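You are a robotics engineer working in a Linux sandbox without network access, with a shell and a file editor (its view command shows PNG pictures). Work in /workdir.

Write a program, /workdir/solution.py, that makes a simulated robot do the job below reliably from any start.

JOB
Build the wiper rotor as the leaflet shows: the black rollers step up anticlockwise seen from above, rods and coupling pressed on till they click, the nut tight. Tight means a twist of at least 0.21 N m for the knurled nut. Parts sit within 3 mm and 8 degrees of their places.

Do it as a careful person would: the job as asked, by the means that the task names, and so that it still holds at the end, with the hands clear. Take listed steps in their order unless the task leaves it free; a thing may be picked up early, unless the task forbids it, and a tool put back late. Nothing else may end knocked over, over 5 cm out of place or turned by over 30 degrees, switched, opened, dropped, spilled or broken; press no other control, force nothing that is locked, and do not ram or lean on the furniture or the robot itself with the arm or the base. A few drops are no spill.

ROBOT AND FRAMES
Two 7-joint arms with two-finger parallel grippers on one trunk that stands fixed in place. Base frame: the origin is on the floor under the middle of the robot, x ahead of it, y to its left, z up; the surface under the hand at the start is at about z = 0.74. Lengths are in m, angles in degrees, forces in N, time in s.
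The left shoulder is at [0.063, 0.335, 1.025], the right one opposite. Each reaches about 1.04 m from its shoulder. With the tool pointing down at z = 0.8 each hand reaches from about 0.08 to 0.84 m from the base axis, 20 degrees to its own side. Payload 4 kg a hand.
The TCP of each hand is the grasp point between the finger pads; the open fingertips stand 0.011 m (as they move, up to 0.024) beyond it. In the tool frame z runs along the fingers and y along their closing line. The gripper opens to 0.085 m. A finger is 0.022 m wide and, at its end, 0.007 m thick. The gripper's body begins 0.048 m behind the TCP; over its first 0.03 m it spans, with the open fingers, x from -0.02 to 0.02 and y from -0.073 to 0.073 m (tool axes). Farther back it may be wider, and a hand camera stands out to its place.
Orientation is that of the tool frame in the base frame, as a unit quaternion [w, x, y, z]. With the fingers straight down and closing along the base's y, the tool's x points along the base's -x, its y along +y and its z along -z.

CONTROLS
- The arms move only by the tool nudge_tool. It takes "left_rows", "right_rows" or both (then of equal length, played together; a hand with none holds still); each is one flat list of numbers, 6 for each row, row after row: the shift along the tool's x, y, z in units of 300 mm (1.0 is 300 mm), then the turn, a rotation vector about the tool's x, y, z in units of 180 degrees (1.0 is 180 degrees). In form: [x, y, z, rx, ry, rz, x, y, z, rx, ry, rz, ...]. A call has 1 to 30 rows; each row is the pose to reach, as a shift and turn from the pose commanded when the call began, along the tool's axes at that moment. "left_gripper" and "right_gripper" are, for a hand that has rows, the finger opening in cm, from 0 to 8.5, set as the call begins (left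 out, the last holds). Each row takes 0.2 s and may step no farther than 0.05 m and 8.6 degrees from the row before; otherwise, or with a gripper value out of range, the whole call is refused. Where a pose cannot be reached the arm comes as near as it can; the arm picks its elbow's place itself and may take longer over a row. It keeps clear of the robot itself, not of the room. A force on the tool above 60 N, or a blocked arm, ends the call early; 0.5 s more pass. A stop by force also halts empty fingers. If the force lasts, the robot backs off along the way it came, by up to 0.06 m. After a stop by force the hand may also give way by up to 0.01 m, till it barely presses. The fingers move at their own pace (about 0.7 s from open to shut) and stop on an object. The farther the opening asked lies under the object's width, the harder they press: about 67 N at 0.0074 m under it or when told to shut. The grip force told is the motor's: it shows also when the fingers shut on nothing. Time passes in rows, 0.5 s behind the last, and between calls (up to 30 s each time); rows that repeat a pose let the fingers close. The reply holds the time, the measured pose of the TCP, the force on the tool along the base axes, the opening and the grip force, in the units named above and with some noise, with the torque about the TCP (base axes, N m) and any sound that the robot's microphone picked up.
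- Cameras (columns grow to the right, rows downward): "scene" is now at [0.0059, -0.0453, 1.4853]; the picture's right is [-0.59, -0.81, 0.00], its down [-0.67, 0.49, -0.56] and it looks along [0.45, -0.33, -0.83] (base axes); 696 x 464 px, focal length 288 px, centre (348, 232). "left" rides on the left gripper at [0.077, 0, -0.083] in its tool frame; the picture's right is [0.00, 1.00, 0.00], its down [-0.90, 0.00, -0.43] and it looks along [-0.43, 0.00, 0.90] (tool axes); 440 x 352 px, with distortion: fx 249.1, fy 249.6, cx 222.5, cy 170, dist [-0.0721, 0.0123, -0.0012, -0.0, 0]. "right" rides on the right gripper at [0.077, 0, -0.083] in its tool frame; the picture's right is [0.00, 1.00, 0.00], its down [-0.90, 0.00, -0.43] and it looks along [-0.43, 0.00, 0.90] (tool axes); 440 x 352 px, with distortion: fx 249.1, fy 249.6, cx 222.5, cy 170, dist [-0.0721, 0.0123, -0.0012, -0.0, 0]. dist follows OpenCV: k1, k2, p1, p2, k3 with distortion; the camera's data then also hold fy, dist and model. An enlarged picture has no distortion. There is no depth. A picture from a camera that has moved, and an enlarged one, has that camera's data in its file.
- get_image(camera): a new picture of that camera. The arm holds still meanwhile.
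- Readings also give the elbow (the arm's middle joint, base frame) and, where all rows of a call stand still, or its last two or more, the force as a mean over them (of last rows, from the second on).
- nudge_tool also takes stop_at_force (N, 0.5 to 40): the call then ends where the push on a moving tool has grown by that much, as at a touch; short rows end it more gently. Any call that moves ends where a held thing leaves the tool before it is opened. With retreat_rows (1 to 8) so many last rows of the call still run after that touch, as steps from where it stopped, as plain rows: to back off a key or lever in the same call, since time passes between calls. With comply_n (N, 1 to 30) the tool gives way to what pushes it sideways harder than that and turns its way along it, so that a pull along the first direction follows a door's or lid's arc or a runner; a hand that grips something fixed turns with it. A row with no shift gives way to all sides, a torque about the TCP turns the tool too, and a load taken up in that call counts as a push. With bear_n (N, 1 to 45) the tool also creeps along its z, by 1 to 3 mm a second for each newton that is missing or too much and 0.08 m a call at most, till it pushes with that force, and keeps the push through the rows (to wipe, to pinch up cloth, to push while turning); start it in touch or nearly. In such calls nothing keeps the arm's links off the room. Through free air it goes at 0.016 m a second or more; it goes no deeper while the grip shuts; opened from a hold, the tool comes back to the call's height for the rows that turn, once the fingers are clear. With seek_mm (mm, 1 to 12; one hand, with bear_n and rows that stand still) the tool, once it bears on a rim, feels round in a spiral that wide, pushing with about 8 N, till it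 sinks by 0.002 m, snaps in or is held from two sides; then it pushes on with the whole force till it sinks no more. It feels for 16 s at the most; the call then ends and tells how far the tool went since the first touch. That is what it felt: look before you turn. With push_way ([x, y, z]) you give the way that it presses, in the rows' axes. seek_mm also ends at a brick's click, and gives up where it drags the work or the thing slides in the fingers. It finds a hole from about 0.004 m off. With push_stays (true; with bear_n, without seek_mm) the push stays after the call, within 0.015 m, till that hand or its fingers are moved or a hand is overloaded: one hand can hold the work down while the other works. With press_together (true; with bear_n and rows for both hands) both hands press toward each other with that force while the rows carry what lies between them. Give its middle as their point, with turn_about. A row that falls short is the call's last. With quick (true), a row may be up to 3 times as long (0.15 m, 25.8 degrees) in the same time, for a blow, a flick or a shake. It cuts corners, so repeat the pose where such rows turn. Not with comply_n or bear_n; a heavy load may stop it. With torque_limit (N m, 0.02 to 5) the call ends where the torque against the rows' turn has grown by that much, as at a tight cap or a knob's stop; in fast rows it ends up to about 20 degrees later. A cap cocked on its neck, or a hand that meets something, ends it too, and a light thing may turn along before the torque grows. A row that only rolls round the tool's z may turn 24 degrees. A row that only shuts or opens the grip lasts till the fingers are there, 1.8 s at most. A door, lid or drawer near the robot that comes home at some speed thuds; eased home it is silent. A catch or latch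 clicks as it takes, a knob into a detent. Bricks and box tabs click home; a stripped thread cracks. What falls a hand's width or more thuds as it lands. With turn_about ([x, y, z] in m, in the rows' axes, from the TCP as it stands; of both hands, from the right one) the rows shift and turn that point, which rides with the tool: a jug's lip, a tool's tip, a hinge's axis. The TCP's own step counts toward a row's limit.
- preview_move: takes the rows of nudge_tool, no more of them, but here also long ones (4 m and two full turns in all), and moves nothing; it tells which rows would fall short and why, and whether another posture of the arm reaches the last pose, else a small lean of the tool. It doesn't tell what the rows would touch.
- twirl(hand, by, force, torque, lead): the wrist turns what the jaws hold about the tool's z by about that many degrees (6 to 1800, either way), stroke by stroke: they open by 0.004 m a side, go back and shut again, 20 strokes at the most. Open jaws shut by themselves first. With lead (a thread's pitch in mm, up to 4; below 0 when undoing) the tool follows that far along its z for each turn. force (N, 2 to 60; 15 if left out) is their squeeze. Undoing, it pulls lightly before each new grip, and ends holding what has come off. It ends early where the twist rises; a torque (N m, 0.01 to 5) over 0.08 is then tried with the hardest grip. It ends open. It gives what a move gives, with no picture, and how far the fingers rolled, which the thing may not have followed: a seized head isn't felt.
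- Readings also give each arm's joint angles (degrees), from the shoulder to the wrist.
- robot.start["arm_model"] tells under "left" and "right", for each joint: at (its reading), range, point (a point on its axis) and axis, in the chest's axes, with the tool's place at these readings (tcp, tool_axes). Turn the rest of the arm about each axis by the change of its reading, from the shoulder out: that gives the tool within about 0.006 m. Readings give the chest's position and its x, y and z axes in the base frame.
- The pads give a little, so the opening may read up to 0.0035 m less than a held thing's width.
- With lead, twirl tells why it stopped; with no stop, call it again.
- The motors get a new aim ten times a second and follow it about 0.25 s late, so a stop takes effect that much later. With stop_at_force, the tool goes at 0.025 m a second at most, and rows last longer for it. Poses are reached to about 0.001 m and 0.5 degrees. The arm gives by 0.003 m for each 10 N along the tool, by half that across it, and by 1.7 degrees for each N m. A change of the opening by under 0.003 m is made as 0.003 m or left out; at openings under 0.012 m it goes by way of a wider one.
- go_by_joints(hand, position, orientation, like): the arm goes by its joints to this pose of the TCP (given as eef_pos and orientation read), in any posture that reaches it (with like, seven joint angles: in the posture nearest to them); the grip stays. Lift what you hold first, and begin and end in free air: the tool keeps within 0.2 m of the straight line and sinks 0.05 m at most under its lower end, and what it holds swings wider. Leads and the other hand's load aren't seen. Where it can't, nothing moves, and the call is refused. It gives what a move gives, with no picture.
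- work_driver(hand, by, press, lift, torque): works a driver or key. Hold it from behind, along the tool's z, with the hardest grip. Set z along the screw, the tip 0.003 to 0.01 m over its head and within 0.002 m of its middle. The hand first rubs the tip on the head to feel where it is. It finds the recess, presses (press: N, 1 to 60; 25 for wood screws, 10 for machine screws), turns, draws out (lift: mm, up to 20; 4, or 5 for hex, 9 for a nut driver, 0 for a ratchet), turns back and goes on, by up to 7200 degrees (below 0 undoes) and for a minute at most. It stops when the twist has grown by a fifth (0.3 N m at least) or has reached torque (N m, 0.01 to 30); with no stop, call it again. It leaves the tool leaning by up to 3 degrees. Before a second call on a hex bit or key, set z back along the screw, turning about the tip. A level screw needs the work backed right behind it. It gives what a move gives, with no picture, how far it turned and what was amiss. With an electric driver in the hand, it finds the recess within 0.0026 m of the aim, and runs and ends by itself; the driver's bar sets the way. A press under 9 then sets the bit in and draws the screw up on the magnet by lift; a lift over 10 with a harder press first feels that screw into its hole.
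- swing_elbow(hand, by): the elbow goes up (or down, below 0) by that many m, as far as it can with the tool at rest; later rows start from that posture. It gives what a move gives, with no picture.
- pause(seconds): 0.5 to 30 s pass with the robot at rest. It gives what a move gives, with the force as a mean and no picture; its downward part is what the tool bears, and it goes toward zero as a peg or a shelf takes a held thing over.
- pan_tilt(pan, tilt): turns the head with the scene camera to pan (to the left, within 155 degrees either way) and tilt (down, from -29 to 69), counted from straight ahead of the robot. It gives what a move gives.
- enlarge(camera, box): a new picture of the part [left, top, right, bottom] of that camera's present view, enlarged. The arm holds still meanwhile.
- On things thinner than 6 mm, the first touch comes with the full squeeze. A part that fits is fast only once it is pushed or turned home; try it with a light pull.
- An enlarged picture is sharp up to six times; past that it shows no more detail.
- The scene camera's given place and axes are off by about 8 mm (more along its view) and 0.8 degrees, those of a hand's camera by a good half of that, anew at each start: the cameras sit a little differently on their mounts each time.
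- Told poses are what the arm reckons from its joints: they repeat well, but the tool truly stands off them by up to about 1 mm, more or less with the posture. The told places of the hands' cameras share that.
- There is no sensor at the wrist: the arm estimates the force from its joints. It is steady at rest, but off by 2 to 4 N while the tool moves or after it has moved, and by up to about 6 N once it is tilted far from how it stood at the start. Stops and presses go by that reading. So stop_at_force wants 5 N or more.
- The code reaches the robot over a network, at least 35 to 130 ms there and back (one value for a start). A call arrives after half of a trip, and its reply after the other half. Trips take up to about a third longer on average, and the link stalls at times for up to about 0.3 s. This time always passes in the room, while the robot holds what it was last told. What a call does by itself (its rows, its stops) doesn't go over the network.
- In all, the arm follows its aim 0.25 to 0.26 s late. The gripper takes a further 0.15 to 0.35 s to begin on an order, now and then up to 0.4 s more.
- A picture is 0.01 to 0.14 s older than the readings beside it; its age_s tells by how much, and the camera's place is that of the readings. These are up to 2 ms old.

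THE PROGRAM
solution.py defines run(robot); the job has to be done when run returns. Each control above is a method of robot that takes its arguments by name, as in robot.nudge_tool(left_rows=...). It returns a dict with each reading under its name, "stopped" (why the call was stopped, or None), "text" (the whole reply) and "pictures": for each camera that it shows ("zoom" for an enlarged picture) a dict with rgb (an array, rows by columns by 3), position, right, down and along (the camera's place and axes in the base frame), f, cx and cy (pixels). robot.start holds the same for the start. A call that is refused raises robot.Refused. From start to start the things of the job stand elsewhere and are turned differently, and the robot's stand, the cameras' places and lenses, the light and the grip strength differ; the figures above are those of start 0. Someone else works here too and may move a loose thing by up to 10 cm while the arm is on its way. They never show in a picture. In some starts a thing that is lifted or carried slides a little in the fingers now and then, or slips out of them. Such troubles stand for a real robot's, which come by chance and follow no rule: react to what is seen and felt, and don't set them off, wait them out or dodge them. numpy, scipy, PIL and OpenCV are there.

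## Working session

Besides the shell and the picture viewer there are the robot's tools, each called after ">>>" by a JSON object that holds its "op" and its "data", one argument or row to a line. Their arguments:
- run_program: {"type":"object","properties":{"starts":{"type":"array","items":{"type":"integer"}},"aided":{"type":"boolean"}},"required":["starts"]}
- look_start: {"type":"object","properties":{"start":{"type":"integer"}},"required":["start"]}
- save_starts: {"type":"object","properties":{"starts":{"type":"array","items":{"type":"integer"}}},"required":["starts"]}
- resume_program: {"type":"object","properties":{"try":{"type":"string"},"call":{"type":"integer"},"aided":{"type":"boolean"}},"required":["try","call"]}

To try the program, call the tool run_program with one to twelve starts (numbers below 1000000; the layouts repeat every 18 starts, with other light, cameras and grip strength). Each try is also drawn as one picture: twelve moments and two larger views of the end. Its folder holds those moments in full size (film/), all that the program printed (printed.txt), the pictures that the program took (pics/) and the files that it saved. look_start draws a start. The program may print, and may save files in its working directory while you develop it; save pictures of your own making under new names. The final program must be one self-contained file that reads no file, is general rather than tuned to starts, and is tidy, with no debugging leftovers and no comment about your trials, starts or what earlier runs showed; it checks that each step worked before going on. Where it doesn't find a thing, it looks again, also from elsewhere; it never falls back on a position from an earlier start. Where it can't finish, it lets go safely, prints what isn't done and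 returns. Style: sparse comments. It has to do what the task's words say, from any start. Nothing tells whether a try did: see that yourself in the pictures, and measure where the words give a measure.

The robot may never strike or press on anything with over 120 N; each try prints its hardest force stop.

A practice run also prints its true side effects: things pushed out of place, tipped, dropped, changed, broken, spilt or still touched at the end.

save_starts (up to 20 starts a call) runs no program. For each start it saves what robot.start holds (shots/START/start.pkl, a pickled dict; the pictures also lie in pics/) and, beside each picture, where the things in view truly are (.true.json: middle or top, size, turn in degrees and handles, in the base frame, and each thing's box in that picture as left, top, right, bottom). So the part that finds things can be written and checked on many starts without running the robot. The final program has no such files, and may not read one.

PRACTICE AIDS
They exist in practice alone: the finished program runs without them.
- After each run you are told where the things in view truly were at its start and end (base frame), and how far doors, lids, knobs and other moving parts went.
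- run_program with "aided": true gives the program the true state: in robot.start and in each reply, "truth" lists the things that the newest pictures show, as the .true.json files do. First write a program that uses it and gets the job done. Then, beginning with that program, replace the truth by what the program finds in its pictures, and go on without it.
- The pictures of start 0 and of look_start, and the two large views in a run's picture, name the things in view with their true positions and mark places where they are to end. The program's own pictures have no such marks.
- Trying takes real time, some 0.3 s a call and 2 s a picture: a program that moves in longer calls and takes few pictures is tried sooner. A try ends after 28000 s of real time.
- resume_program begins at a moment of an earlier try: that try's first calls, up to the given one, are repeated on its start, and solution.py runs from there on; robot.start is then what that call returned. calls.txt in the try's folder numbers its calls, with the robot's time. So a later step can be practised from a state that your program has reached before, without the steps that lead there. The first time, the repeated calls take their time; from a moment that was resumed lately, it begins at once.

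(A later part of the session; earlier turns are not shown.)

```bash
cd /workdir && cat src/e_plan.py; sed -n 1,330p src/f_job.py
```

```text
# ---------------------------------------------------------------- planning

TILTS = (0, -6, 6, -12, 12, -18, 18, -25, 25, -32, 32)
LEANS = range(-60, 46, 5)       # the tilts for turning a fallen part
YAWS = range(0, 360, 10)
GAP = 14.0                      # how much wider than a part the fingers come down
CORNERS = np.array([(i, j, k) for i in (0, 1) for j in (0, 1) for k in (0, 1)])


def extent(R, boxes):
    """How far the boxes reach from the TCP towards -x, -y and -z."""
    return -(boxes[:, CORNERS, [0, 1, 2]].reshape(-1, 3) @ R.T).min(0)


def lowest(tool, boxes, cloud, margin):
    """The least height of the TCP over this spot at which the boxes clear the cloud."""
    near = cloud[np.linalg.norm(cloud[:, :2] - tool.p[:2], axis=1) < 140 + 300 * norm(tool.R[:2, 2])]
    q, d = tool.local(near)[:, None], 1e-9 - tool.R[2]
    a, b = (boxes[:, 0] - margin - q) / d, (boxes[:, 1] + margin - q) / d
    enter, leave = np.minimum(a, b).max(-1), np.maximum(a, b).min(-1)
    return tool.p[2] + leave[enter < leave].max(initial=-1000)


def strain(tool, spare):
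    """A cost for awkward postures; infinite unless the arm reaches them with that much to spare."""
    span, bend, roll, swivel = posture(tool)
    if min(span - 246, 730 - span, 2 * (bend - 11), 2 * (115.5 - bend), 168 - abs(roll), 88 - swivel) < spare:
        return np.inf
    x, y, _ = tool((0, 0, -WRIST_TO_TCP))
    cramped = max(0, y - 200) / 20 + max(0, 230 - x) / 8    # by the left arm and the trunk
    return max(0, span - 695, 290 - span) / 12 + max(0, bend - 100, 25 - bend) / 10 + 0.4 * (roll / 120) ** 4 + cramped


def within_reach(tool, spare=0):
    """The same TCP, with the tool leant as far as the arm needs; spare keeps the wrist from straightening out."""
    for _ in range(80):
        span, bend, _, swivel = posture(tool)
        way = 1 if span > 727 or bend > 114 else -1 if span < 249 or bend < 12 + spare or swivel > 87 - 2 * spare else 0
        if not way:
            break
        tool = Pose(tool.p, turn(way * heading(bearing(tool.p - SHOULDERS['right']) - 90)) @ tool.R)
    return tool


def outward(p):
    """The yaw at which the wrist's roll is in the middle of its range."""
    return bearing(p - SHOULDERS['right']) + 180


def sweep(start, goal):
    """Poses from start to goal; the wrist rolls the way that keeps it within its range."""
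    yaws = [bearing(pose.R[:, 1]) - 90 for pose in (start, goal)]
    leans = [tool_axes(yaw).T @ pose.R for yaw, pose in zip(yaws, (start, goal))]
    rolls = [wrap(yaw - outward(pose.p)) for yaw, pose in zip(yaws, (start, goal))]
    change = turn_of(leans[0].T @ leans[1])
    poses = []
    for t in np.linspace(0, 1, 2 + int(max(norm(goal.p - start.p) / 15, abs(rolls[1] - rolls[0]) / 5, norm(change) / 4))):
        p = start.p + t * (goal.p - start.p)
        poses.append(Pose(p, tool_axes(outward(p) + rolls[0] + t * (rolls[1] - rolls[0])) @ leans[0] @ turn(t * change)))
    return poses


def taut(heights):
    """The lowest arch that lies on or above all the heights."""
    out = np.array(heights, float)
    for i in range(len(out)):
        for j in range(i + 2, len(out)):
            out[i:j + 1] = np.maximum(out[i:j + 1], np.linspace(heights[i], heights[j], j - i + 1))
    return out


def route(start, goal, boxes, cloud, wall, floor):
    """Poses from over the start to over the goal that pass above everything."""
    poses = sweep(start, goal)
    heights = np.linspace(max(floor, start.p[2]), max(floor, goal.p[2]), len(poses))
    spares = [0] + [9] * (len(poses) - 2) + [0]
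    for _ in range(5):
        poses = [within_reach(Pose((*pose.p[:2], z), pose.R), spare) for pose, z, spare in zip(poses, heights, spares)]
        poses = [pose.shifted((0, max(0, wall + extent(pose.R, boxes)[1] - pose.p[1]), 0)) for pose in poses]
        needed = np.array([max(lowest(pose, boxes, cloud, 18), BENCH + 50 + extent(pose.R, boxes)[2]) for pose in poses])
        if (needed < heights + 1).all():
            return poses
        heights = taut(np.maximum(heights, needed))
    raise Trouble('there is no clear way for the hand')


def longest_leg(hand, poses, boxes, cloud, wall, floor):
    """The index of a pose far along the route that one even turn of the joints reaches clear of everything."""
    def clear(pose):
        _, side, under = extent(pose.R, boxes)
        return pose.p[1] - side > wall - 5 and pose.p[2] > max(floor - 10, BENCH + 41 + under, lowest(pose, boxes, cloud, 9))

    last = len(poses) - 1
    while last:
        angles = hand.chain.solve(poses[last])
        if abs(angles[0] - hand.joints[0]) < 75 and all(map(clear, hand.chain.swing(hand.joints, angles)[1:-1])):
            break
        last = last * 2 // 3
    return last


def grasp_pose(kind, foot, yaw, tilt, pinch=None):
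    """The tool as it grips a part that stands at foot; a low part is taken near the pads' lower corner."""
    R, slope = tool_axes(yaw, tilt), abs(np.sin(np.radians(tilt)))
    aside = np.clip(tilt / 2.5, -8, 8) * (kind in (RING, SPIDER, DISH) and not pinch)
    touch = foot + UP * ((pinch or kind.pinch) + (11 - abs(aside)) * slope)
    return Pose(touch - R @ (aside, 0, tip_reach(kind.width)), R)


def fallen_grasp(part, yaw, tilt):
    kind = part.kind
    half = (kind.width if part.rest == 90 else kind.height) / 2
    middle = part.pose(100 * UP) if kind is ROD else part.middle
    return grasp_pose(kind, middle - half * UP, yaw, tilt, max(0.5, half - 10))


def open_boxes(width, gap=GAP):
    """The room that the gripper takes as it opens or shuts round a part that wide."""
    return np.concatenate([gripper_boxes(width + gap), gripper_boxes(width)[7:9]])


def any_grips(part):
    """Every way to take hold of a part, as (cost, tool pose, gap, its pose once the pads have squared it)."""
    kind, axis, floor = part.kind, part.pose.R[:, 2], part.points[:, 2].min() + 0.5
    if abs(axis[2]) > 0.98:
        ways = [(part.middle + (kind.height / 2 - 4) * UP, yaw, 0) for yaw in range(0, 360, 6)]
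    else:
        sides = (0, 180) if kind is ROD or part.askew else (0, 90, 180, 270)
        ways = [(part.middle + along * axis, bearing(axis) + side + skew, skew) for side in sides
                for along in (range(-56, 57, 14) if kind is ROD else [0]) for skew in (0, -10, 10, -20, 20)]
    grips = []
    for spot, yaw, skew in ways:
        pose = upright(spot, skew) * part.pose.shifted(-spot)
        width = kind.width_at(Pose(R=tool_axes(yaw).T) * pose)
        for tilt, aside in product(range(-45, 46, 5), (0, -7, 7)):
            R = tool_axes(yaw, tilt)
            depth = min(5 if width == kind.width else 10, (spot[2] - floor - 11 * abs(R[2, 0]) - aside * R[2, 0]) / -R[2, 2])
            if depth > 1:
                cost = abs(tilt) / 15 + abs(aside) / 7 + abs(skew) / 5 + norm((spot - part.middle)[:2]) / 40
                grips.append((cost, Pose(spot - R @ (aside, 0, tip_reach(width) - depth), R), 9 + abs(skew) / 2, pose))
    return sorted(grips, key=price)


def landings(kind, grip, rest):
    """The ways to let go of a part held at grip so that it settles in that rest, as (cost, tool pose over the origin)."""
    half, across = (kind.width / 2, kind.height / 2) if rest == 90 else (kind.height / 2, kind.width / 2)
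    out = []
    for tilt in LEANS:
        R = tool_axes(0, tilt)
        part = Part(kind, Pose(R=R) * grip)
        height = max(-part.pose(kind.hull)[:, 2].min(), extent(R, open_boxes(kind.width_at(grip)))[2] + 0.5)
        off, fall = abs(part.pose.lean - rest), height + part.middle[2] - half
        if off <= max(2.6, np.degrees(np.arctan2(across, half)) - 22) and fall < 10:
            out.append((off / 12 + fall / 4 + abs(tilt) / 15, Pose(height * UP - part.middle * (1, 1, 0), R)))
    return sorted(out, key=price)


def distance(points, cloud):
    """How far each point is from the cloud, seen from above."""
    return cKDTree(cloud[:, :2]).query(points[:, :2])[0]

# ---------------------------------------------------------------- the job

HOVER = 22.0
DRAG = 30.0
TIGHT = 0.21
TRIM_SPREAD = vec(3.5, 3.5, 6, 0.5, 0.5, 0.5)
SCANS = [[(320, -170), (470, -170), (620, -170)],
         [(600, 30), (450, 30), (300, 30), (300, -330), (450, -330), (600, -330)]]


class Seat:
    """A place on the rotor: where the part's foot ends, and the height at which it first engages."""

    def __init__(self, name, kind, foot, entry):
        self.name, self.kind, self.foot, self.entry = name, kind, foot, entry
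        self.rise = entry - foot[2]


def seats():
    """All the seats, in the leaflet's order; the sockets are counted anticlockwise."""
    rod_top = ROD_FOOT + ROD.height
    out = [Seat(f'guide rod {name}', ROD, s + ROD_FOOT * UP, SOCKET_TOP) for name, s in zip('ABC', SOCKETS)]
    out += [Seat(f'thrust ring on rod {name}', RING, s + SOCKET_TOP * UP, rod_top) for name, s in zip('ABC', SOCKETS)]
    stacks = [SOCKET_TOP + RING.height] * 3
    for layer in range(3):
        for k, (name, s) in enumerate(zip('ABC', SOCKETS)):
            kind = BLACK if k == layer else WHITE
            out.append(Seat(f'{kind.label} in layer {layer + 1} of rod {name}', kind, s + stacks[k] * UP, rod_top))
            stacks[k] += kind.height
    height = SHOULDER
    for kind in (SPIDER, DISH, NUT):
        out.append(Seat(kind.label, kind, height * UP, SHAFT_TOP))
        height += kind.height
    return out + [Seat(COUPLING.label, COUPLING, COUPLING_FOOT * UP, SHAFT_TOP)]


class Strokes:
    """Turns the nut clockwise in strokes; between them the fingers go back open."""

    def __init__(self, job, seat):
        self.job, self.hand, self.seat = job, job.hand, seat
        self.tilt, self.first, self.length = job.plan_strokes(seat)
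        self.foot, self.turned = job.rotor(seat.foot), 0.0

    def pose(self, push=0.0):
        height = max(0.0, RUN_DOWN - self.job.wound) * THREAD_PITCH / 360
        return grasp_pose(NUT, self.foot + (height - push) * UP, self.first - self.turned, self.tilt)

    def follow(self, rows, **options):
        if self.hand.play(rows, onward=True, **options):
            raise Trouble('a stroke on the nut was cut short')

    def release(self):
        for _ in range(2):
            if self.hand.opening < NUT.width + 6:
                self.follow([self.pose()] * 3, grip=NUT.width + 10)

    def take(self):
        self.release()
        self.foot, self.turned = self.job.rotor(self.seat.foot), 0.0
        self.follow(eased(sweep(self.hand.aim, self.pose())))
        self.hand.grip(0)
        if abs(self.hand.opening - NUT.width) > 4:
            self.hand.grip(NUT.width + 10)
            raise Trouble('the fingers did not close on the nut')

    def turn(self, by, push):
        """Turns on, aiming push mm too low so as to bear down; returns the twist that is felt."""
        if not 0 < self.turned <= self.length - by + 0.1:
            self.take()
        rows, count = [], int(np.ceil(by / 8))
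        for _ in range(count):
            self.turned += by / count
            self.job.wound += by / count
            rows.append(self.pose(push))
        self.follow(rows)
        return self.hand.torque[2]


class Job:
    def __init__(self, robot):
        self.robot = robot
        self.hand, self.spare = Hand(robot, 'right'), Hand(robot, 'left')
        self.rotor = self.rack = self.leaflet = None
        self.held = None      # its pose is in the tool's frame
        self.parts, self.fitted = [], []
        self.done = 0
        self.slot = None      # where the last rod stood
        self.lost = None      # the spot over which a part last slipped out
        self.upset = False    # whether anything may have fallen over
        self.missed = []      # tool poses that did not work out
        self.bumps = []       # where the fingertips came down on something unknown
        self.wound = 0.0      # how far the nut has been turned

    # -- what is where

    def built(self, without=None):
        return sum((seat.kind.shape.at(*seat.foot) for seat in self.fitted if seat is not without), DISC + BOSSES + SHAFT)

    def screens(self, without=None):
        out = [(self.built(without), self.rotor)] if self.rotor else []
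        out += [(RACK, self.rack)] if self.rack else []
        return out + ([(self.held.kind.shape, self.hand.tool * self.held.pose)] if self.held else [])

    def cloud(self, without=None):
        out = [np.zeros((0, 3))] + self.bumps + [part.points for part in self.parts if part is not without]
        if self.rotor:
            out.append(self.rotor(self.built().tops()))
        if self.rack:
            out += [self.rack(RACK.tops()), self.rack(LOGGER), self.leaflet(LEAFLET)]
        return np.vstack(out)

    def wall(self):
        return self.rack.p[1] + WALL if self.rack else -480.0

    def boxes(self, opening=0):
        boxes = gripper_boxes(max(opening, self.hand.opening))
        if self.held:
            points = self.held.pose(self.held.kind.hull)
            boxes = np.concatenate([boxes, [(points.min(0), points.max(0))]])
        return boxes

    def left_over(self, kind):
        return kind.count - sum(seat.kind is kind for seat in self.fitted) - bool(self.held and self.held.kind is kind)

    # -- getting about

    def above_shaft(self, tool):
        least = BENCH + SHAFT_TOP + 14 + extent(tool.R, gripper_boxes(self.hand.opening))[2]
        return tool.shifted(UP * max(0.0, least - tool.p[2]))

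    def travel(self, goal, grip=None, high=False):
        """Up, over everything and down; if high, the whole way lies above the shaft, wherever the rotor may be now."""
        hand = self.hand
        room = self.boxes(grip or 0), self.cloud(), self.wall(), self.above_shaft(goal).p[2] if high else 0
        first, *poses = route(hand.tool, goal, *room)
        stopped = None
        if norm(first.p - hand.tool.p) > 3 or abs((grip or hand.opening) - hand.opening) > 3:
            stopped = hand.go(first, 0.8, grip=grip)
        while poses and not stopped:
            last = longest_leg(hand, poses, *room)
            try:
                stopped = hand.jump(poses[last])
            except self.robot.Refused:
                last = min(last, 5)
                stopped = hand.play(eased([hand.tool] + poses[:last + 1], 0.8))
                hand.raise_elbow(self.wall())
            del poses[:last + 1]
        if not stopped and (norm(goal.p - hand.tool.p) > 6 or norm(turn_of(goal.R.T @ hand.tool.R)) > 2):
            stopped = hand.go(goal, 0.8)
        if stopped:
            raise Trouble('the move was cut short')
        if norm(hand.tool.p - goal.p) > 8 or norm(turn_of(goal.R.T @ hand.tool.R)) > 8:
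            self.missed.append(goal)
            raise Trouble('the hand fell short of its goal')

    def carry(self, goal):
        """Keeps the held part low over the mat until it is near the rotor."""
        away = (self.hand.tool.p - self.rotor.p) * (1, 1, 0)
        height = 50 + extent(goal.R, self.boxes())[2]
        low = Pose(self.rotor.p + away * min(1, 215 / norm(away)) + height * UP, goal.R)
        cost, short = self.crowding(low, self.boxes(), self.cloud(), 0)
        if cost < np.inf and not short and self.hand.tool.p[2] < low.p[2] + 20:
            self.travel(low)
        self.travel(goal, high=True)

    def lift(self, height):
        self.hand.go(within_reach(self.hand.tool.shifted(height * UP)), 0.5)

    def crowding(self, tool, boxes, cloud, rise, spare=3):
        """The cost of a tool pose that is reached from rise above, and how far short of it the hand has to stop."""
        cost = strain(tool, spare) + strain(tool.shifted(rise * UP), spare)
        if cost == np.inf or tool.p[1] - extent(tool.R, boxes)[1] < self.wall() + spare - 3:
            return np.inf, 0.0
        cost += sum(8 for pose in self.missed if norm(pose.p - tool.p) < 120 and norm(pose.R - tool.R) < 0.6)
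        short, roomy = (max(0.0, lowest(tool, boxes, cloud, margin) - tool.p[2]) for margin in (3, 9))
        return cost + short / 25 + min(roomy - short, 25) / 10, short

    def viewpoint(self, target, distance, roll, tilt):
        """A tool pose above the shaft's height from which the camera looks at target, or None."""
        R = tool_axes(outward(target) + roll, tilt)
        tool = within_reach(self.above_shaft(Pose(target - distance * R @ MOUNT.R[:, 2] - R @ MOUNT.p, R)))
        cost, short = self.crowding(tool, self.boxes(), self.cloud(), 0)
        return tool if cost < 7 and not short else None

    # -- looking round

    def survey(self, spots):
        views = []
        for x, y in spots:
            self.travel(within_reach(Pose((x, y, BENCH + 380), tool_axes(180, -8))), None if self.held else 85)
            views += [self.hand.snap(box) for box in ([0, 0, 250, 200], [190, 0, 440, 200])]
        return views

    def find_rotor(self, views):
        support, pose = max((sight_rotor(view, self.built()) for view in views), key=lambda f: f[0])
        if support > 0.5:
            self.rotor = upright(pose.p, self.rotor.yaw + wrap(pose.yaw - self.rotor.yaw, 120)) if self.rotor else pose
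        return support > 0.5

    def find_rack(self, views):
        score, pose = max((sight_rack(view) for view in views), key=lambda f: f[0])
        if score > 0.55:
            self.rack, self.leaflet = pose, sight_leaflet(views, pose)
        return score > 0.55

    def measure_rotor(self, play, turns, least=0.5):
        """The rotor's pose as seen from where the hand is, or None; play is how far the camera may be off."""
        built, screens = self.built(), self.screens()[1:]
        view = self.hand.look(self.rotor(DISC.tops()), 8 + 3 * play)
        ray, step = self.rotor.p - view.eye.p, 0.7 + play / 10
        shifts = np.vstack([level_grid(5 + 2 * play, step) + 3 * k * ray / norm(ray) for k in range(1 - play, play)])
        for yaws in turns:
            pose = view.search(built, [self.rotor * upright((0, 0, 0), yaw) for yaw in yaws], shifts, step, screens)
            pose = fit([view], built, pose, (3, 3, play, 0, 0, 2), screens=screens)
            if view.support(built, pose, screens) > least and view.support(marks(built), pose, screens) > 0.4:
                return view, pose
        return None

    def see_rotor(self, play=1):
        sighting = self.measure_rotor(play, ([0], range(-30, 31, 2)))
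        if sighting:
            return sighting
        if not self.find_rotor([self.hand.snap([0, 0, *FRAME])]) and not any(self.find_rotor(self.survey(s)) for s in SCANS):
            raise GiveUp('the rotor cannot be found')
        raise Trouble('the rotor is not where it was')

    def take_stock(self, views):
        """Lists the loose parts that stand on the mat; returns whether all were seen."""
        kinds = [kind for kind in LOOSE if self.left_over(kind)]
        sightings = [(part, view) for view in views for part in sight_parts(view, kinds) if self.on_mat(part)]
        self.parts = [part for part in self.parts if part.kind is ROD and not part.rest]
        for part in sorted(distinct(sightings, self.screens()), key=lambda p: -p.merit):
            if self.upset or self.missing(part.kind, 0) > 0:
                self.parts.append(part)
        return not any(self.missing(kind) > 0 for kind in kinds)

    def on_mat(self, part):
        return self.leaflet.local(part.middle)[:2].min() < 0

    def missing(self, kind, merit=0.57):
        return self.left_over(kind) - sum(part.kind is kind and part.merit > merit for part in self.parts)

    def look_round(self):
        """Finds the rotor and the loose parts anew; what may have fallen is looked at closely."""
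        known, views = [part for part in self.parts if not part.rest], []
        for spots in SCANS:
            views += self.survey(spots)
            self.find_rotor(views)
            if self.take_stock(views) and not self.upset:
                return
        seen, self.parts = self.parts, []
        for part in seen:
            stayed = any(old.kind is part.kind and norm(old.middle - part.middle) < 8 for old in known)
            if part.merit > 0.57 and (stayed or not self.upset) or part.kind is SPIDER:
                self.parts.append(part)
        if self.missing(ROD) > 0 and self.sighted(ROD, upright(self.slot), self.screens()):
            self.enter(Part(ROD, upright(self.slot)))
        for kind in [ROD] + LOOSE:
            if self.missing(kind) > 0 and kind.body:
                self.search(kind, views, [part for part in seen if part.kind is kind and part not in self.parts])

    def enter(self, part):
        if part and all(norm(part.middle - other.middle) > 12 for other in self.parts):
            self.parts.append(part)

    def guesses(self, kind, views, standing):
        """Whatever looks like a missing part of this kind, the likeliest first."""
        def doubt(part):
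            at = self.rack.local(part.middle)
            return 0.4 * ((at < WORK_AREA[0]) | (at > WORK_AREA[1])).any() + 0.5 * (abs(at[1] - TAPE) < 12 and part.kind.colour is YELLOW)

        screens = self.screens() + [part.screen for part in self.parts]
        fallen = [(p, view) for view in views for p in sight_fallen(view, kind, screens) if self.on_mat(p)]
        found = distinct(fallen, screens * (kind is not ROD))
        if kind is not ROD:
            found += [p for view in views for p in blotches(view, kind, screens) if self.on_mat(p) and not doubt(p)]
        elif self.lost is not None:
            found.append(Part(ROD, upright(self.lost), 0.6))
        return sorted(found + standing, key=lambda part: doubt(part) - part.merit)

    def search(self, kind, views, standing):
        tried = []
        for guess in self.guesses(kind, views, standing):
            if self.missing(kind) > 0 and len(tried) < 8 and all(norm(guess.middle - p) > 20 for p in tried):
                part = self.examine(guess)
                tried.append((part or guess).middle)
                self.enter(part)
        for part in standing:
            if self.missing(kind, 0) > 0 and not (kind.keyed and self.upset):
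                self.enter(part)

    def examine(self, part):
        """The part as it rests, from close looks from several sides; None if it isn't there."""
        screens, views, rolls = self.screens() + [p.screen for p in self.parts if p is not part], [], []
        for roll in (0, -70, 70, -35, 35, -110, 110, -145, 145):
            places = [self.viewpoint(part.middle, 250, roll, tilt) for tilt in (10, -5, -25)]
            places = [place for place in places if place and not screened(screens, part.middle[None], place(MOUNT.p))[0]]
            if places and len(views) < 3 and all(abs(roll - other) > 60 for other in rolls):
                self.travel(places[0], high=True)
                views.append(self.hand.look(part.points, 25))
                rolls.append(roll)
        found = identify(views, part, screens) if views else None
        return found and Part(part.kind, found.pose)

    def sighted(self, kind, pose, screens, rise=0):
        """Whether such a part stands at pose, or up to rise higher; it is looked for from several sides if need be."""
        shape = kind.shape if kind in (ROD, COUPLING) else Shape(kind.shape.rims[:2], cores=kind.shape.walls + kind.shape.cores)
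        tops = pose(circle(0, 0, kind.height + rise + 1, kind.width / 2, 12)[0])
        places = [self.hand.tool] * (norm((self.hand.tool.p - pose.p)[:2]) < 70)
        places += [self.viewpoint(tops.mean(0), 230, roll, -5) for roll in (0, -50, -100, 50, 100, -140)]
        for place in [p for p in places if p and screened(screens, tops, p(MOUNT.p)).mean() < 0.45][:3]:
            if place is not self.hand.tool:
                self.travel(place, high=True)
            view = self.hand.look(tops, 16 + rise)
            near = view.search(shape, [pose], np.arange(rise + 1)[:, None] * UP, 1, screens)
            found = fit([view], shape, near, (0.7, 0.7, 3, 0, 0, 0), screens=screens)
            if view.support(shape, found, screens) > 0.55 and abs(found.p[2] - near.p[2]) < 6 and has_colour(view, kind, found):
                return True
        return False

    def calibrate(self):
        """Finds how the camera sits on its mount from pictures of the rotor's disc."""
        sightings = []
        for roll, tilt in ((-100, -20), (-50, 8), (0, -28), (50, 8), (100, -20), (20, -10), (-30, -15), (-70, 0), (-130, 0)):
            goal = self.viewpoint(self.rotor.p + 12 * UP, 320, roll, tilt)
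            if goal and len(sightings) < 5:
                self.travel(goal, high=True)
                sightings.append(self.see_rotor(8))
```

```bash
cd /workdir && sed -n 330,620p src/f_job.py
```

```text
                sightings.append(self.see_rotor(8))
        if len(sightings) < 2:
            raise GiveUp('the rotor is out of reach')
        views, poses = zip(*sightings)

        def misfit(x):
            gaps = [view.told.varied(x[:6])(view.eye.local(pose.p)) - x[6:] for view, pose in zip(views, poses)]
            return np.r_[2 * np.ravel(gaps), x[:6] / TRIM_SPREAD, x[8] - BENCH]

        x = least_squares(misfit, np.r_[np.zeros(6), self.rotor.p]).x
        rotor, trim = fit(views, self.built(), upright(x[6:], poses[0].yaw), (5, 5, 1, 0, 0, 3),
                          trim=x[:6], trim_spread=TRIM_SPREAD)
        if min(view.support(self.built(), rotor) for view in views) < 0.6:
            self.rotor = poses[-1]
            raise Trouble('the pictures of the rotor do not agree')
        self.rotor, self.hand.trim = rotor, trim

    def prepare(self):
        self.spare.go(Pose((400, 400, BENCH + 380), tool_axes(30)))
        home = Pose((430, -170, BENCH + 380), tool_axes(190, -8))
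        try:
            self.hand.jump(home)
        except self.robot.Refused:
            self.travel(home, high=True)
        views = []
        for spots in SCANS:
            views += self.survey(spots)
            if self.find_rotor(views) and self.find_rack(views):
                break
        else:
            raise GiveUp('the rotor or the rod rack cannot be found')
        self.parts = [Part(ROD, upright(self.rack(slot))) for slot in RACK_SLOTS]
        first = self.rotor
        self.insist('calibrating the camera', self.calibrate)
        for view in views:
            view.eye = view.told.varied(self.hand.trim)
        self.find_rack(views)
        self.parts = [Part(ROD, upright(self.rack(slot))) for slot in RACK_SLOTS]
        self.slot = self.parts[0].pose.p
        if norm(self.rotor.p - first.p) > 20 or not self.take_stock(views):
            self.look_round()

    # -- choosing grips

    def seated(self, seat, yaw, grip, rise=0.0):
        return self.rotor * upright(seat.foot + rise * UP, yaw) * grip.inverse()

    def placing(self, grip, seat, cloud, spare=3):
        """For a part held at grip: the cost of the best way onto its seat, its yaw there and how far it slides."""
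        kind = seat.kind
        boxes, built = gripper_boxes(kind.width + 10), self.built()
        rise = seat.rise + HOVER
        heights = (seat.rise + 2, rise + kind.height / 2, rise + kind.height, kind.height + 2)
        watched = np.vstack([circle(*(seat.foot + z * UP), 9, 4)[0] for z in heights])
        options = [(np.inf, 0, 0.0)]
        for yaw in range(0, 360, 120 if kind is SPIDER else 10 if spare else 5):
            tool = self.seated(seat, yaw, grip)
            cost, short = self.crowding(tool, boxes, cloud, rise, spare)
            if cost < np.inf and tool.lean > 137 and short <= kind.slide * (1 if spare else 1.1):
                eye = self.rotor.local(tool(MOUNT.p)) + rise * UP
                cost += 10 * built.hides(watched, eye).mean()
                if kind is ROD:
                    cost += 0.6 * (1 - np.cos(np.radians(bearing(eye - seat.foot) - bearing(seat.foot))))
                options.append((cost, yaw, short))
        return min(options)

    def plan_strokes(self, seat):
        """The tilt, first yaw and length of the strokes that turn the nut."""
        foot, boxes, cloud = self.rotor(seat.foot), gripper_boxes(NUT.width + 10), self.cloud()
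        yaws, options = outward(foot) + np.arange(150, -151, -10), [(np.inf, 0, 0, 0)]
        for tilt in TILTS[:9]:
            costs = [self.crowding(grasp_pose(NUT, foot, yaw, tilt), boxes, cloud, 35) for yaw in yaws]
            costs = [np.inf if short else cost for cost, short in costs]
            options += [(max(costs[i:i + n + 1]) + abs(tilt) / 6 + 36 / n, tilt, yaws[i], 10 * n)
                        for n in (4, 6, 8, 10, 12) for i in range(len(yaws) - n)]
        if min(options)[0] == np.inf:
            raise GiveUp('there is no room to turn the nut')
        return min(options)[1:]

    def choose_grasp(self, part, seat):
        """The cost and tool pose of the grip that best suits both the part's place and its seat."""
        kind, cloud, built = part.kind, self.cloud(without=part), self.built()
        boxes, top = open_boxes(kind.width), self.rotor.local(part.pose.p + kind.height * UP)[None]
        best = (np.inf, None)
        for tilt in TILTS:
            onward = None
            for yaw in YAWS if abs(tilt) / 12 < best[0] else ():
                tool = grasp_pose(kind, part.pose.p, yaw, tilt)
                cost, short = self.crowding(tool, boxes, cloud, 55)
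                cost += abs(tilt) / 12 + 0.1 * (tilt > 0)
                if short > 0 or cost >= best[0]:
                    continue
                cost += 3 * built.hides(top, self.rotor.local(tool(MOUNT.p) + 45 * UP))[0]
                if onward is None or kind is SPIDER:
                    onward = self.placing(tool.inverse() * part.pose, seat, cloud)[0]
                best = min(best, (cost + onward, tool), key=price)
        return best

    def choose_turn(self, part, seat):
        """For a fallen part: the cost and tool pose of a grip that lets it be turned a quarter, and its pose."""
        kind, cloud, options = part.kind, self.cloud(without=part), [(np.inf, None, None)]
        for way in [part] if kind.keyed else [part, part.reversed()]:
            for yaw in bearing(way.pose.R[:, 2]) + vec(0, 180) if part.rest == 90 else range(0, 360, 20):
                for tilt in LEANS:
                    tool = fallen_grasp(way, yaw, tilt)
                    cost, short = self.crowding(tool, open_boxes(kind.width), cloud, 55)
                    if cost == np.inf or short:
                        continue
                    grip, onward = tool.inverse() * way.pose, np.inf
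                    if kind is not ROD:
                        onward = min([c for c, _ in landings(kind, grip, part.rest - 90)], default=np.inf)
                    elif tilt < -45 and grip.R[0, 2] < 0:
                        onward = min(self.placing(grip, seat, cloud)[0], 10 if self.choose_slot(grip) else np.inf)
                    options.append((cost + abs(tilt) / 15 + onward, tool, way.pose))
        return min(options, key=price)

    def choose_shift(self, part):
        """The tool pose, gap and part's pose of the best grip that gets at the part, if narrowly; or None."""
        cloud, best = self.cloud(without=part), (np.inf, None)
        for first, tool, gap, pose in any_grips(part):
            if first < best[0]:
                boxes = open_boxes(part.kind.width_at(tool.inverse() * pose), gap) + [[1.5], [-1.5]]
                cost, short = self.crowding(tool, boxes, cloud, 55)
                best = min(best, (np.inf if short else first + cost, (tool, gap, pose)), key=price)
        return best[1]

    def choose_drag(self, part):
        """The tool poses between which the shut fingertips, set on the part's top, draw it into the open; or None."""
        points, cloud, best = part.points, self.cloud(without=part), (np.inf, None)
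        top = points[points[:, 2] > points[:, 2].max() - 1].mean(0)
        beside = cloud[cloud[:, 2] > points[:, 2].min() + 4]
        boxes = gripper_boxes(0) + [[2], [-2]]

        def room(way):
            path = part.middle + np.linspace(5, DRAG, 6)[:, None] * way
            return np.minimum(distance(path, beside), path[:, 1] - self.wall() + 10).mean()

        way = max(map(heading, YAWS), key=room)
        for ahead, side, tilt, yaw in product((0, 0.3 * part.kind.width), (0, -20, 20), range(-45, 46, 15), YAWS):
            R, cost = tool_axes(yaw, tilt) @ turn([side, 0, 0]), ahead + abs(side) / 10 + abs(tilt) / 30
            start = Pose(top + ahead * way - R @ (11 * np.sign(tilt), 7 * np.sign(side), tip_reach(0)), R)
            path = start, start.shifted(DRAG * way)
            for tool in path:
                more, short = self.crowding(tool, boxes, cloud, 30, spare=0) if cost < best[0] else (0, 0)
                cost += np.inf if short else more
            best = min(best, (cost, path), key=price)
        return best[1]

    def choose_landing(self, rest):
        """The tool pose that leaves the held part on a free spot in that rest, handy for the next grip; or None."""
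        kind, grip, cloud = self.held.kind, self.held.pose, self.cloud()
        boxes, spots = open_boxes(kind.width_at(grip)), self.rack(SPOTS)
        room = distance(spots, cloud) - kind.width / 2
        costs = np.linalg.norm(spots - self.hand.tool.p, axis=1) / 200 + np.maximum(0, 60 - room) / 20
        best = (np.inf, None)
        for first, landing in landings(kind, grip, rest)[:3]:
            for i in np.argsort(costs):
                for yaw in range(0, 360, 20) if room[i] > 20 and first + costs[i] < best[0] else ():
                    tool = upright(spots[i], yaw) * landing
                    part = Part(kind, tool * grip)
                    cost, short = self.crowding(tool, boxes, cloud, 55)
                    cost += first + costs[i]
                    if short or cost >= best[0] or distance(part.points, cloud).min() < 20:
                        continue
                    if rest:
                        way = bearing(part.pose.R[:, 2])
                        grips = [(way, -55)] + [(way + 180, 30)] * (kind is not ROD)
                        onward = [self.crowding(fallen_grasp(part, *g), boxes, cloud, 55) for g in grips]
                        cost += min([c for c, short in onward if not short], default=20)
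                    best = min(best, (cost, tool), key=price)
        return best[1]

    def choose_press(self, seat):
        """The tool pose, as upright as may be, with the shut fingertips on top of the fitted part."""
        top, cloud, options = self.rotor(seat.foot + seat.kind.height * UP), self.cloud(), []
        for tilt, yaw in product(TILTS, YAWS):
            R = tool_axes(yaw, tilt)
            tool = Pose(top - R @ (11 * np.sign(tilt) * (seat.kind is COUPLING), 0, tip_reach(0)), R)
            cost, short = self.crowding(tool.shifted(10 * UP), gripper_boxes(0), cloud, 10, spare=0)
            options.append((cost + short + abs(tilt) / 6 + norm(R - self.hand.tool.R), tool))
        return min(options, key=price)[1]

    def choose_slot(self, grip):
        """The tool pose that stands a rod held at grip back in the rack, or None."""
        tools, cloud = [upright(self.slot, yaw) * grip.inverse() for yaw in YAWS], self.cloud()
        costs = [self.crowding(tool, open_boxes(ROD.width), cloud, 55) for tool in tools]
        costs = [np.inf if short or grip.lean < 137 else cost for cost, short in costs]
        return tools[np.argmin(costs)] if min(costs) < np.inf else None

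    # -- picking

    def fetch(self, seat):
        """Picks up a part for the seat; one that has fallen over or is hemmed in is seen to first."""
        looked = False
        for _ in range(10):
            parts = sorted((p for p in self.parts if p.kind is seat.kind), key=lambda p: norm(p.pose.p - self.rotor.p))
            best = (np.inf,)
            for part in parts:
                if part.standing and best[0] > 6:
                    best = min(best, (*self.choose_grasp(part, seat), part), key=price)
            if best[0] < np.inf:
                return self.pick(best[2], best[1])
            if not any(self.make_room(part) if part.standing else self.turn_over(part, seat) for part in parts):
                if looked:
                    break
                self.look_round()
                looked = True
            if self.held:
                return
        raise Trouble(f'no {seat.kind.label} is to be had')

    def review(self, part):
        """Takes a close look at a listed part; returns its new entry, or None if it isn't there."""
        found = self.examine(part)
        self.parts.remove(part)
        self.parts += [found] * bool(found)
        return found

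    def turn_over(self, fallen, seat):
        """Turns a fallen part a quarter towards standing; a rod stays in the hand. Returns whether that got anywhere."""
        part = self.review(fallen)
        if not part or part.standing:
            return bool(part)
        cost, tool, pose = self.choose_turn(part, seat)
        if cost == np.inf or part.askew:
            return self.make_room(part)
        part.pose = pose
        self.pick(part, tool)
        if part.kind is not ROD:
            self.put_down((part.rest - 90, part.rest))
        return True

    def make_room(self, part):
        """Moves the part, or else a neighbour that hems it in, to a freer spot; returns whether any could be moved."""
        def apart(other):
            return -1 if other is part else distance(other.points, part.points).min()

        for other in sorted((p for p in self.parts if apart(p) < 60 and (p.kind is not ROD or p.rest)), key=apart):
            other = other if other is part or other.standing else self.review(other)
            grip = other and self.choose_shift(other)
            if grip:
                tool, gap, other.pose = grip
                self.pick(other, tool, gap)
                self.put_down((90,) if other.kind is ROD else (0, 90, 180))
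                return True
        return (part.kind is not ROD or part.rest) and self.drag(part)

    def drag(self, part):
        """Draws a part that cannot be gripped out from where it is; returns whether there is a way to."""
        hand, path = self.hand, self.choose_drag(part)
        if not path:
            return False
        start, end = path
        hand.grip(0)
        self.travel(start.shifted(30 * UP))
        hand.go(start.shifted(-9 * UP), stop_at_force=6)
        press = (max(hand.tool.p[2], start.p[2]) - 4 - start.p[2]) * UP
        hand.play(eased([hand.tool, start.shifted(press), end.shifted(press)], 0.15))
        self.lift(40)
        part.pose, self.upset, self.bumps = part.pose.shifted(0.7 * (end.p - start.p)), True, []
        self.review(part)
        return True

    def pick(self, part, tool, gap=GAP):
        """Takes the part with the tool at about that pose, and lifts it."""
        hand, kind = self.hand, part.kind
        width = kind.width_at(tool.inverse() * part.pose)
        depth = part.points[:, 2].max() - tool((0, 0, tip_reach(width)))[2]
        self.travel(tool.shifted(UP * (depth + 25)), grip=width + gap)
        if part.standing:
            tool = tool.shifted(self.pinpoint(part))
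            hand.go(tool.shifted(UP * (depth + 5)))
        hand.go(tool, stop_at_force=9)
        if hand.tool.p[2] < tool.p[2] + 2.5:
            hand.grip(0)
        else:
            self.bumps += [hand.tool((0, side * (hand.opening / 2 + 4), tip_reach(hand.opening) - 3)) for side in (-1, 1)]
        self.parts.remove(part)
        if not width - 4.5 < hand.opening < width + 2.5:
            hand.grip(width + gap)
            self.lift(50)
            self.parts += [part] * (kind is ROD and part.standing)
            self.missed.append(tool)
            self.upset = True
            self.look_round()
            raise Trouble(f'the fingers did not get hold of the {kind.label}')
        hand.heard, self.bumps, grip = '', [], hand.tool.inverse() * part.pose
        self.held = Part(kind, grip.shifted((0, -grip(kind.height / 2 * UP)[1], 0)), merit=part.standing)
        self.lift(45 if kind is ROD else 25)
        self.confirm_hold()
```

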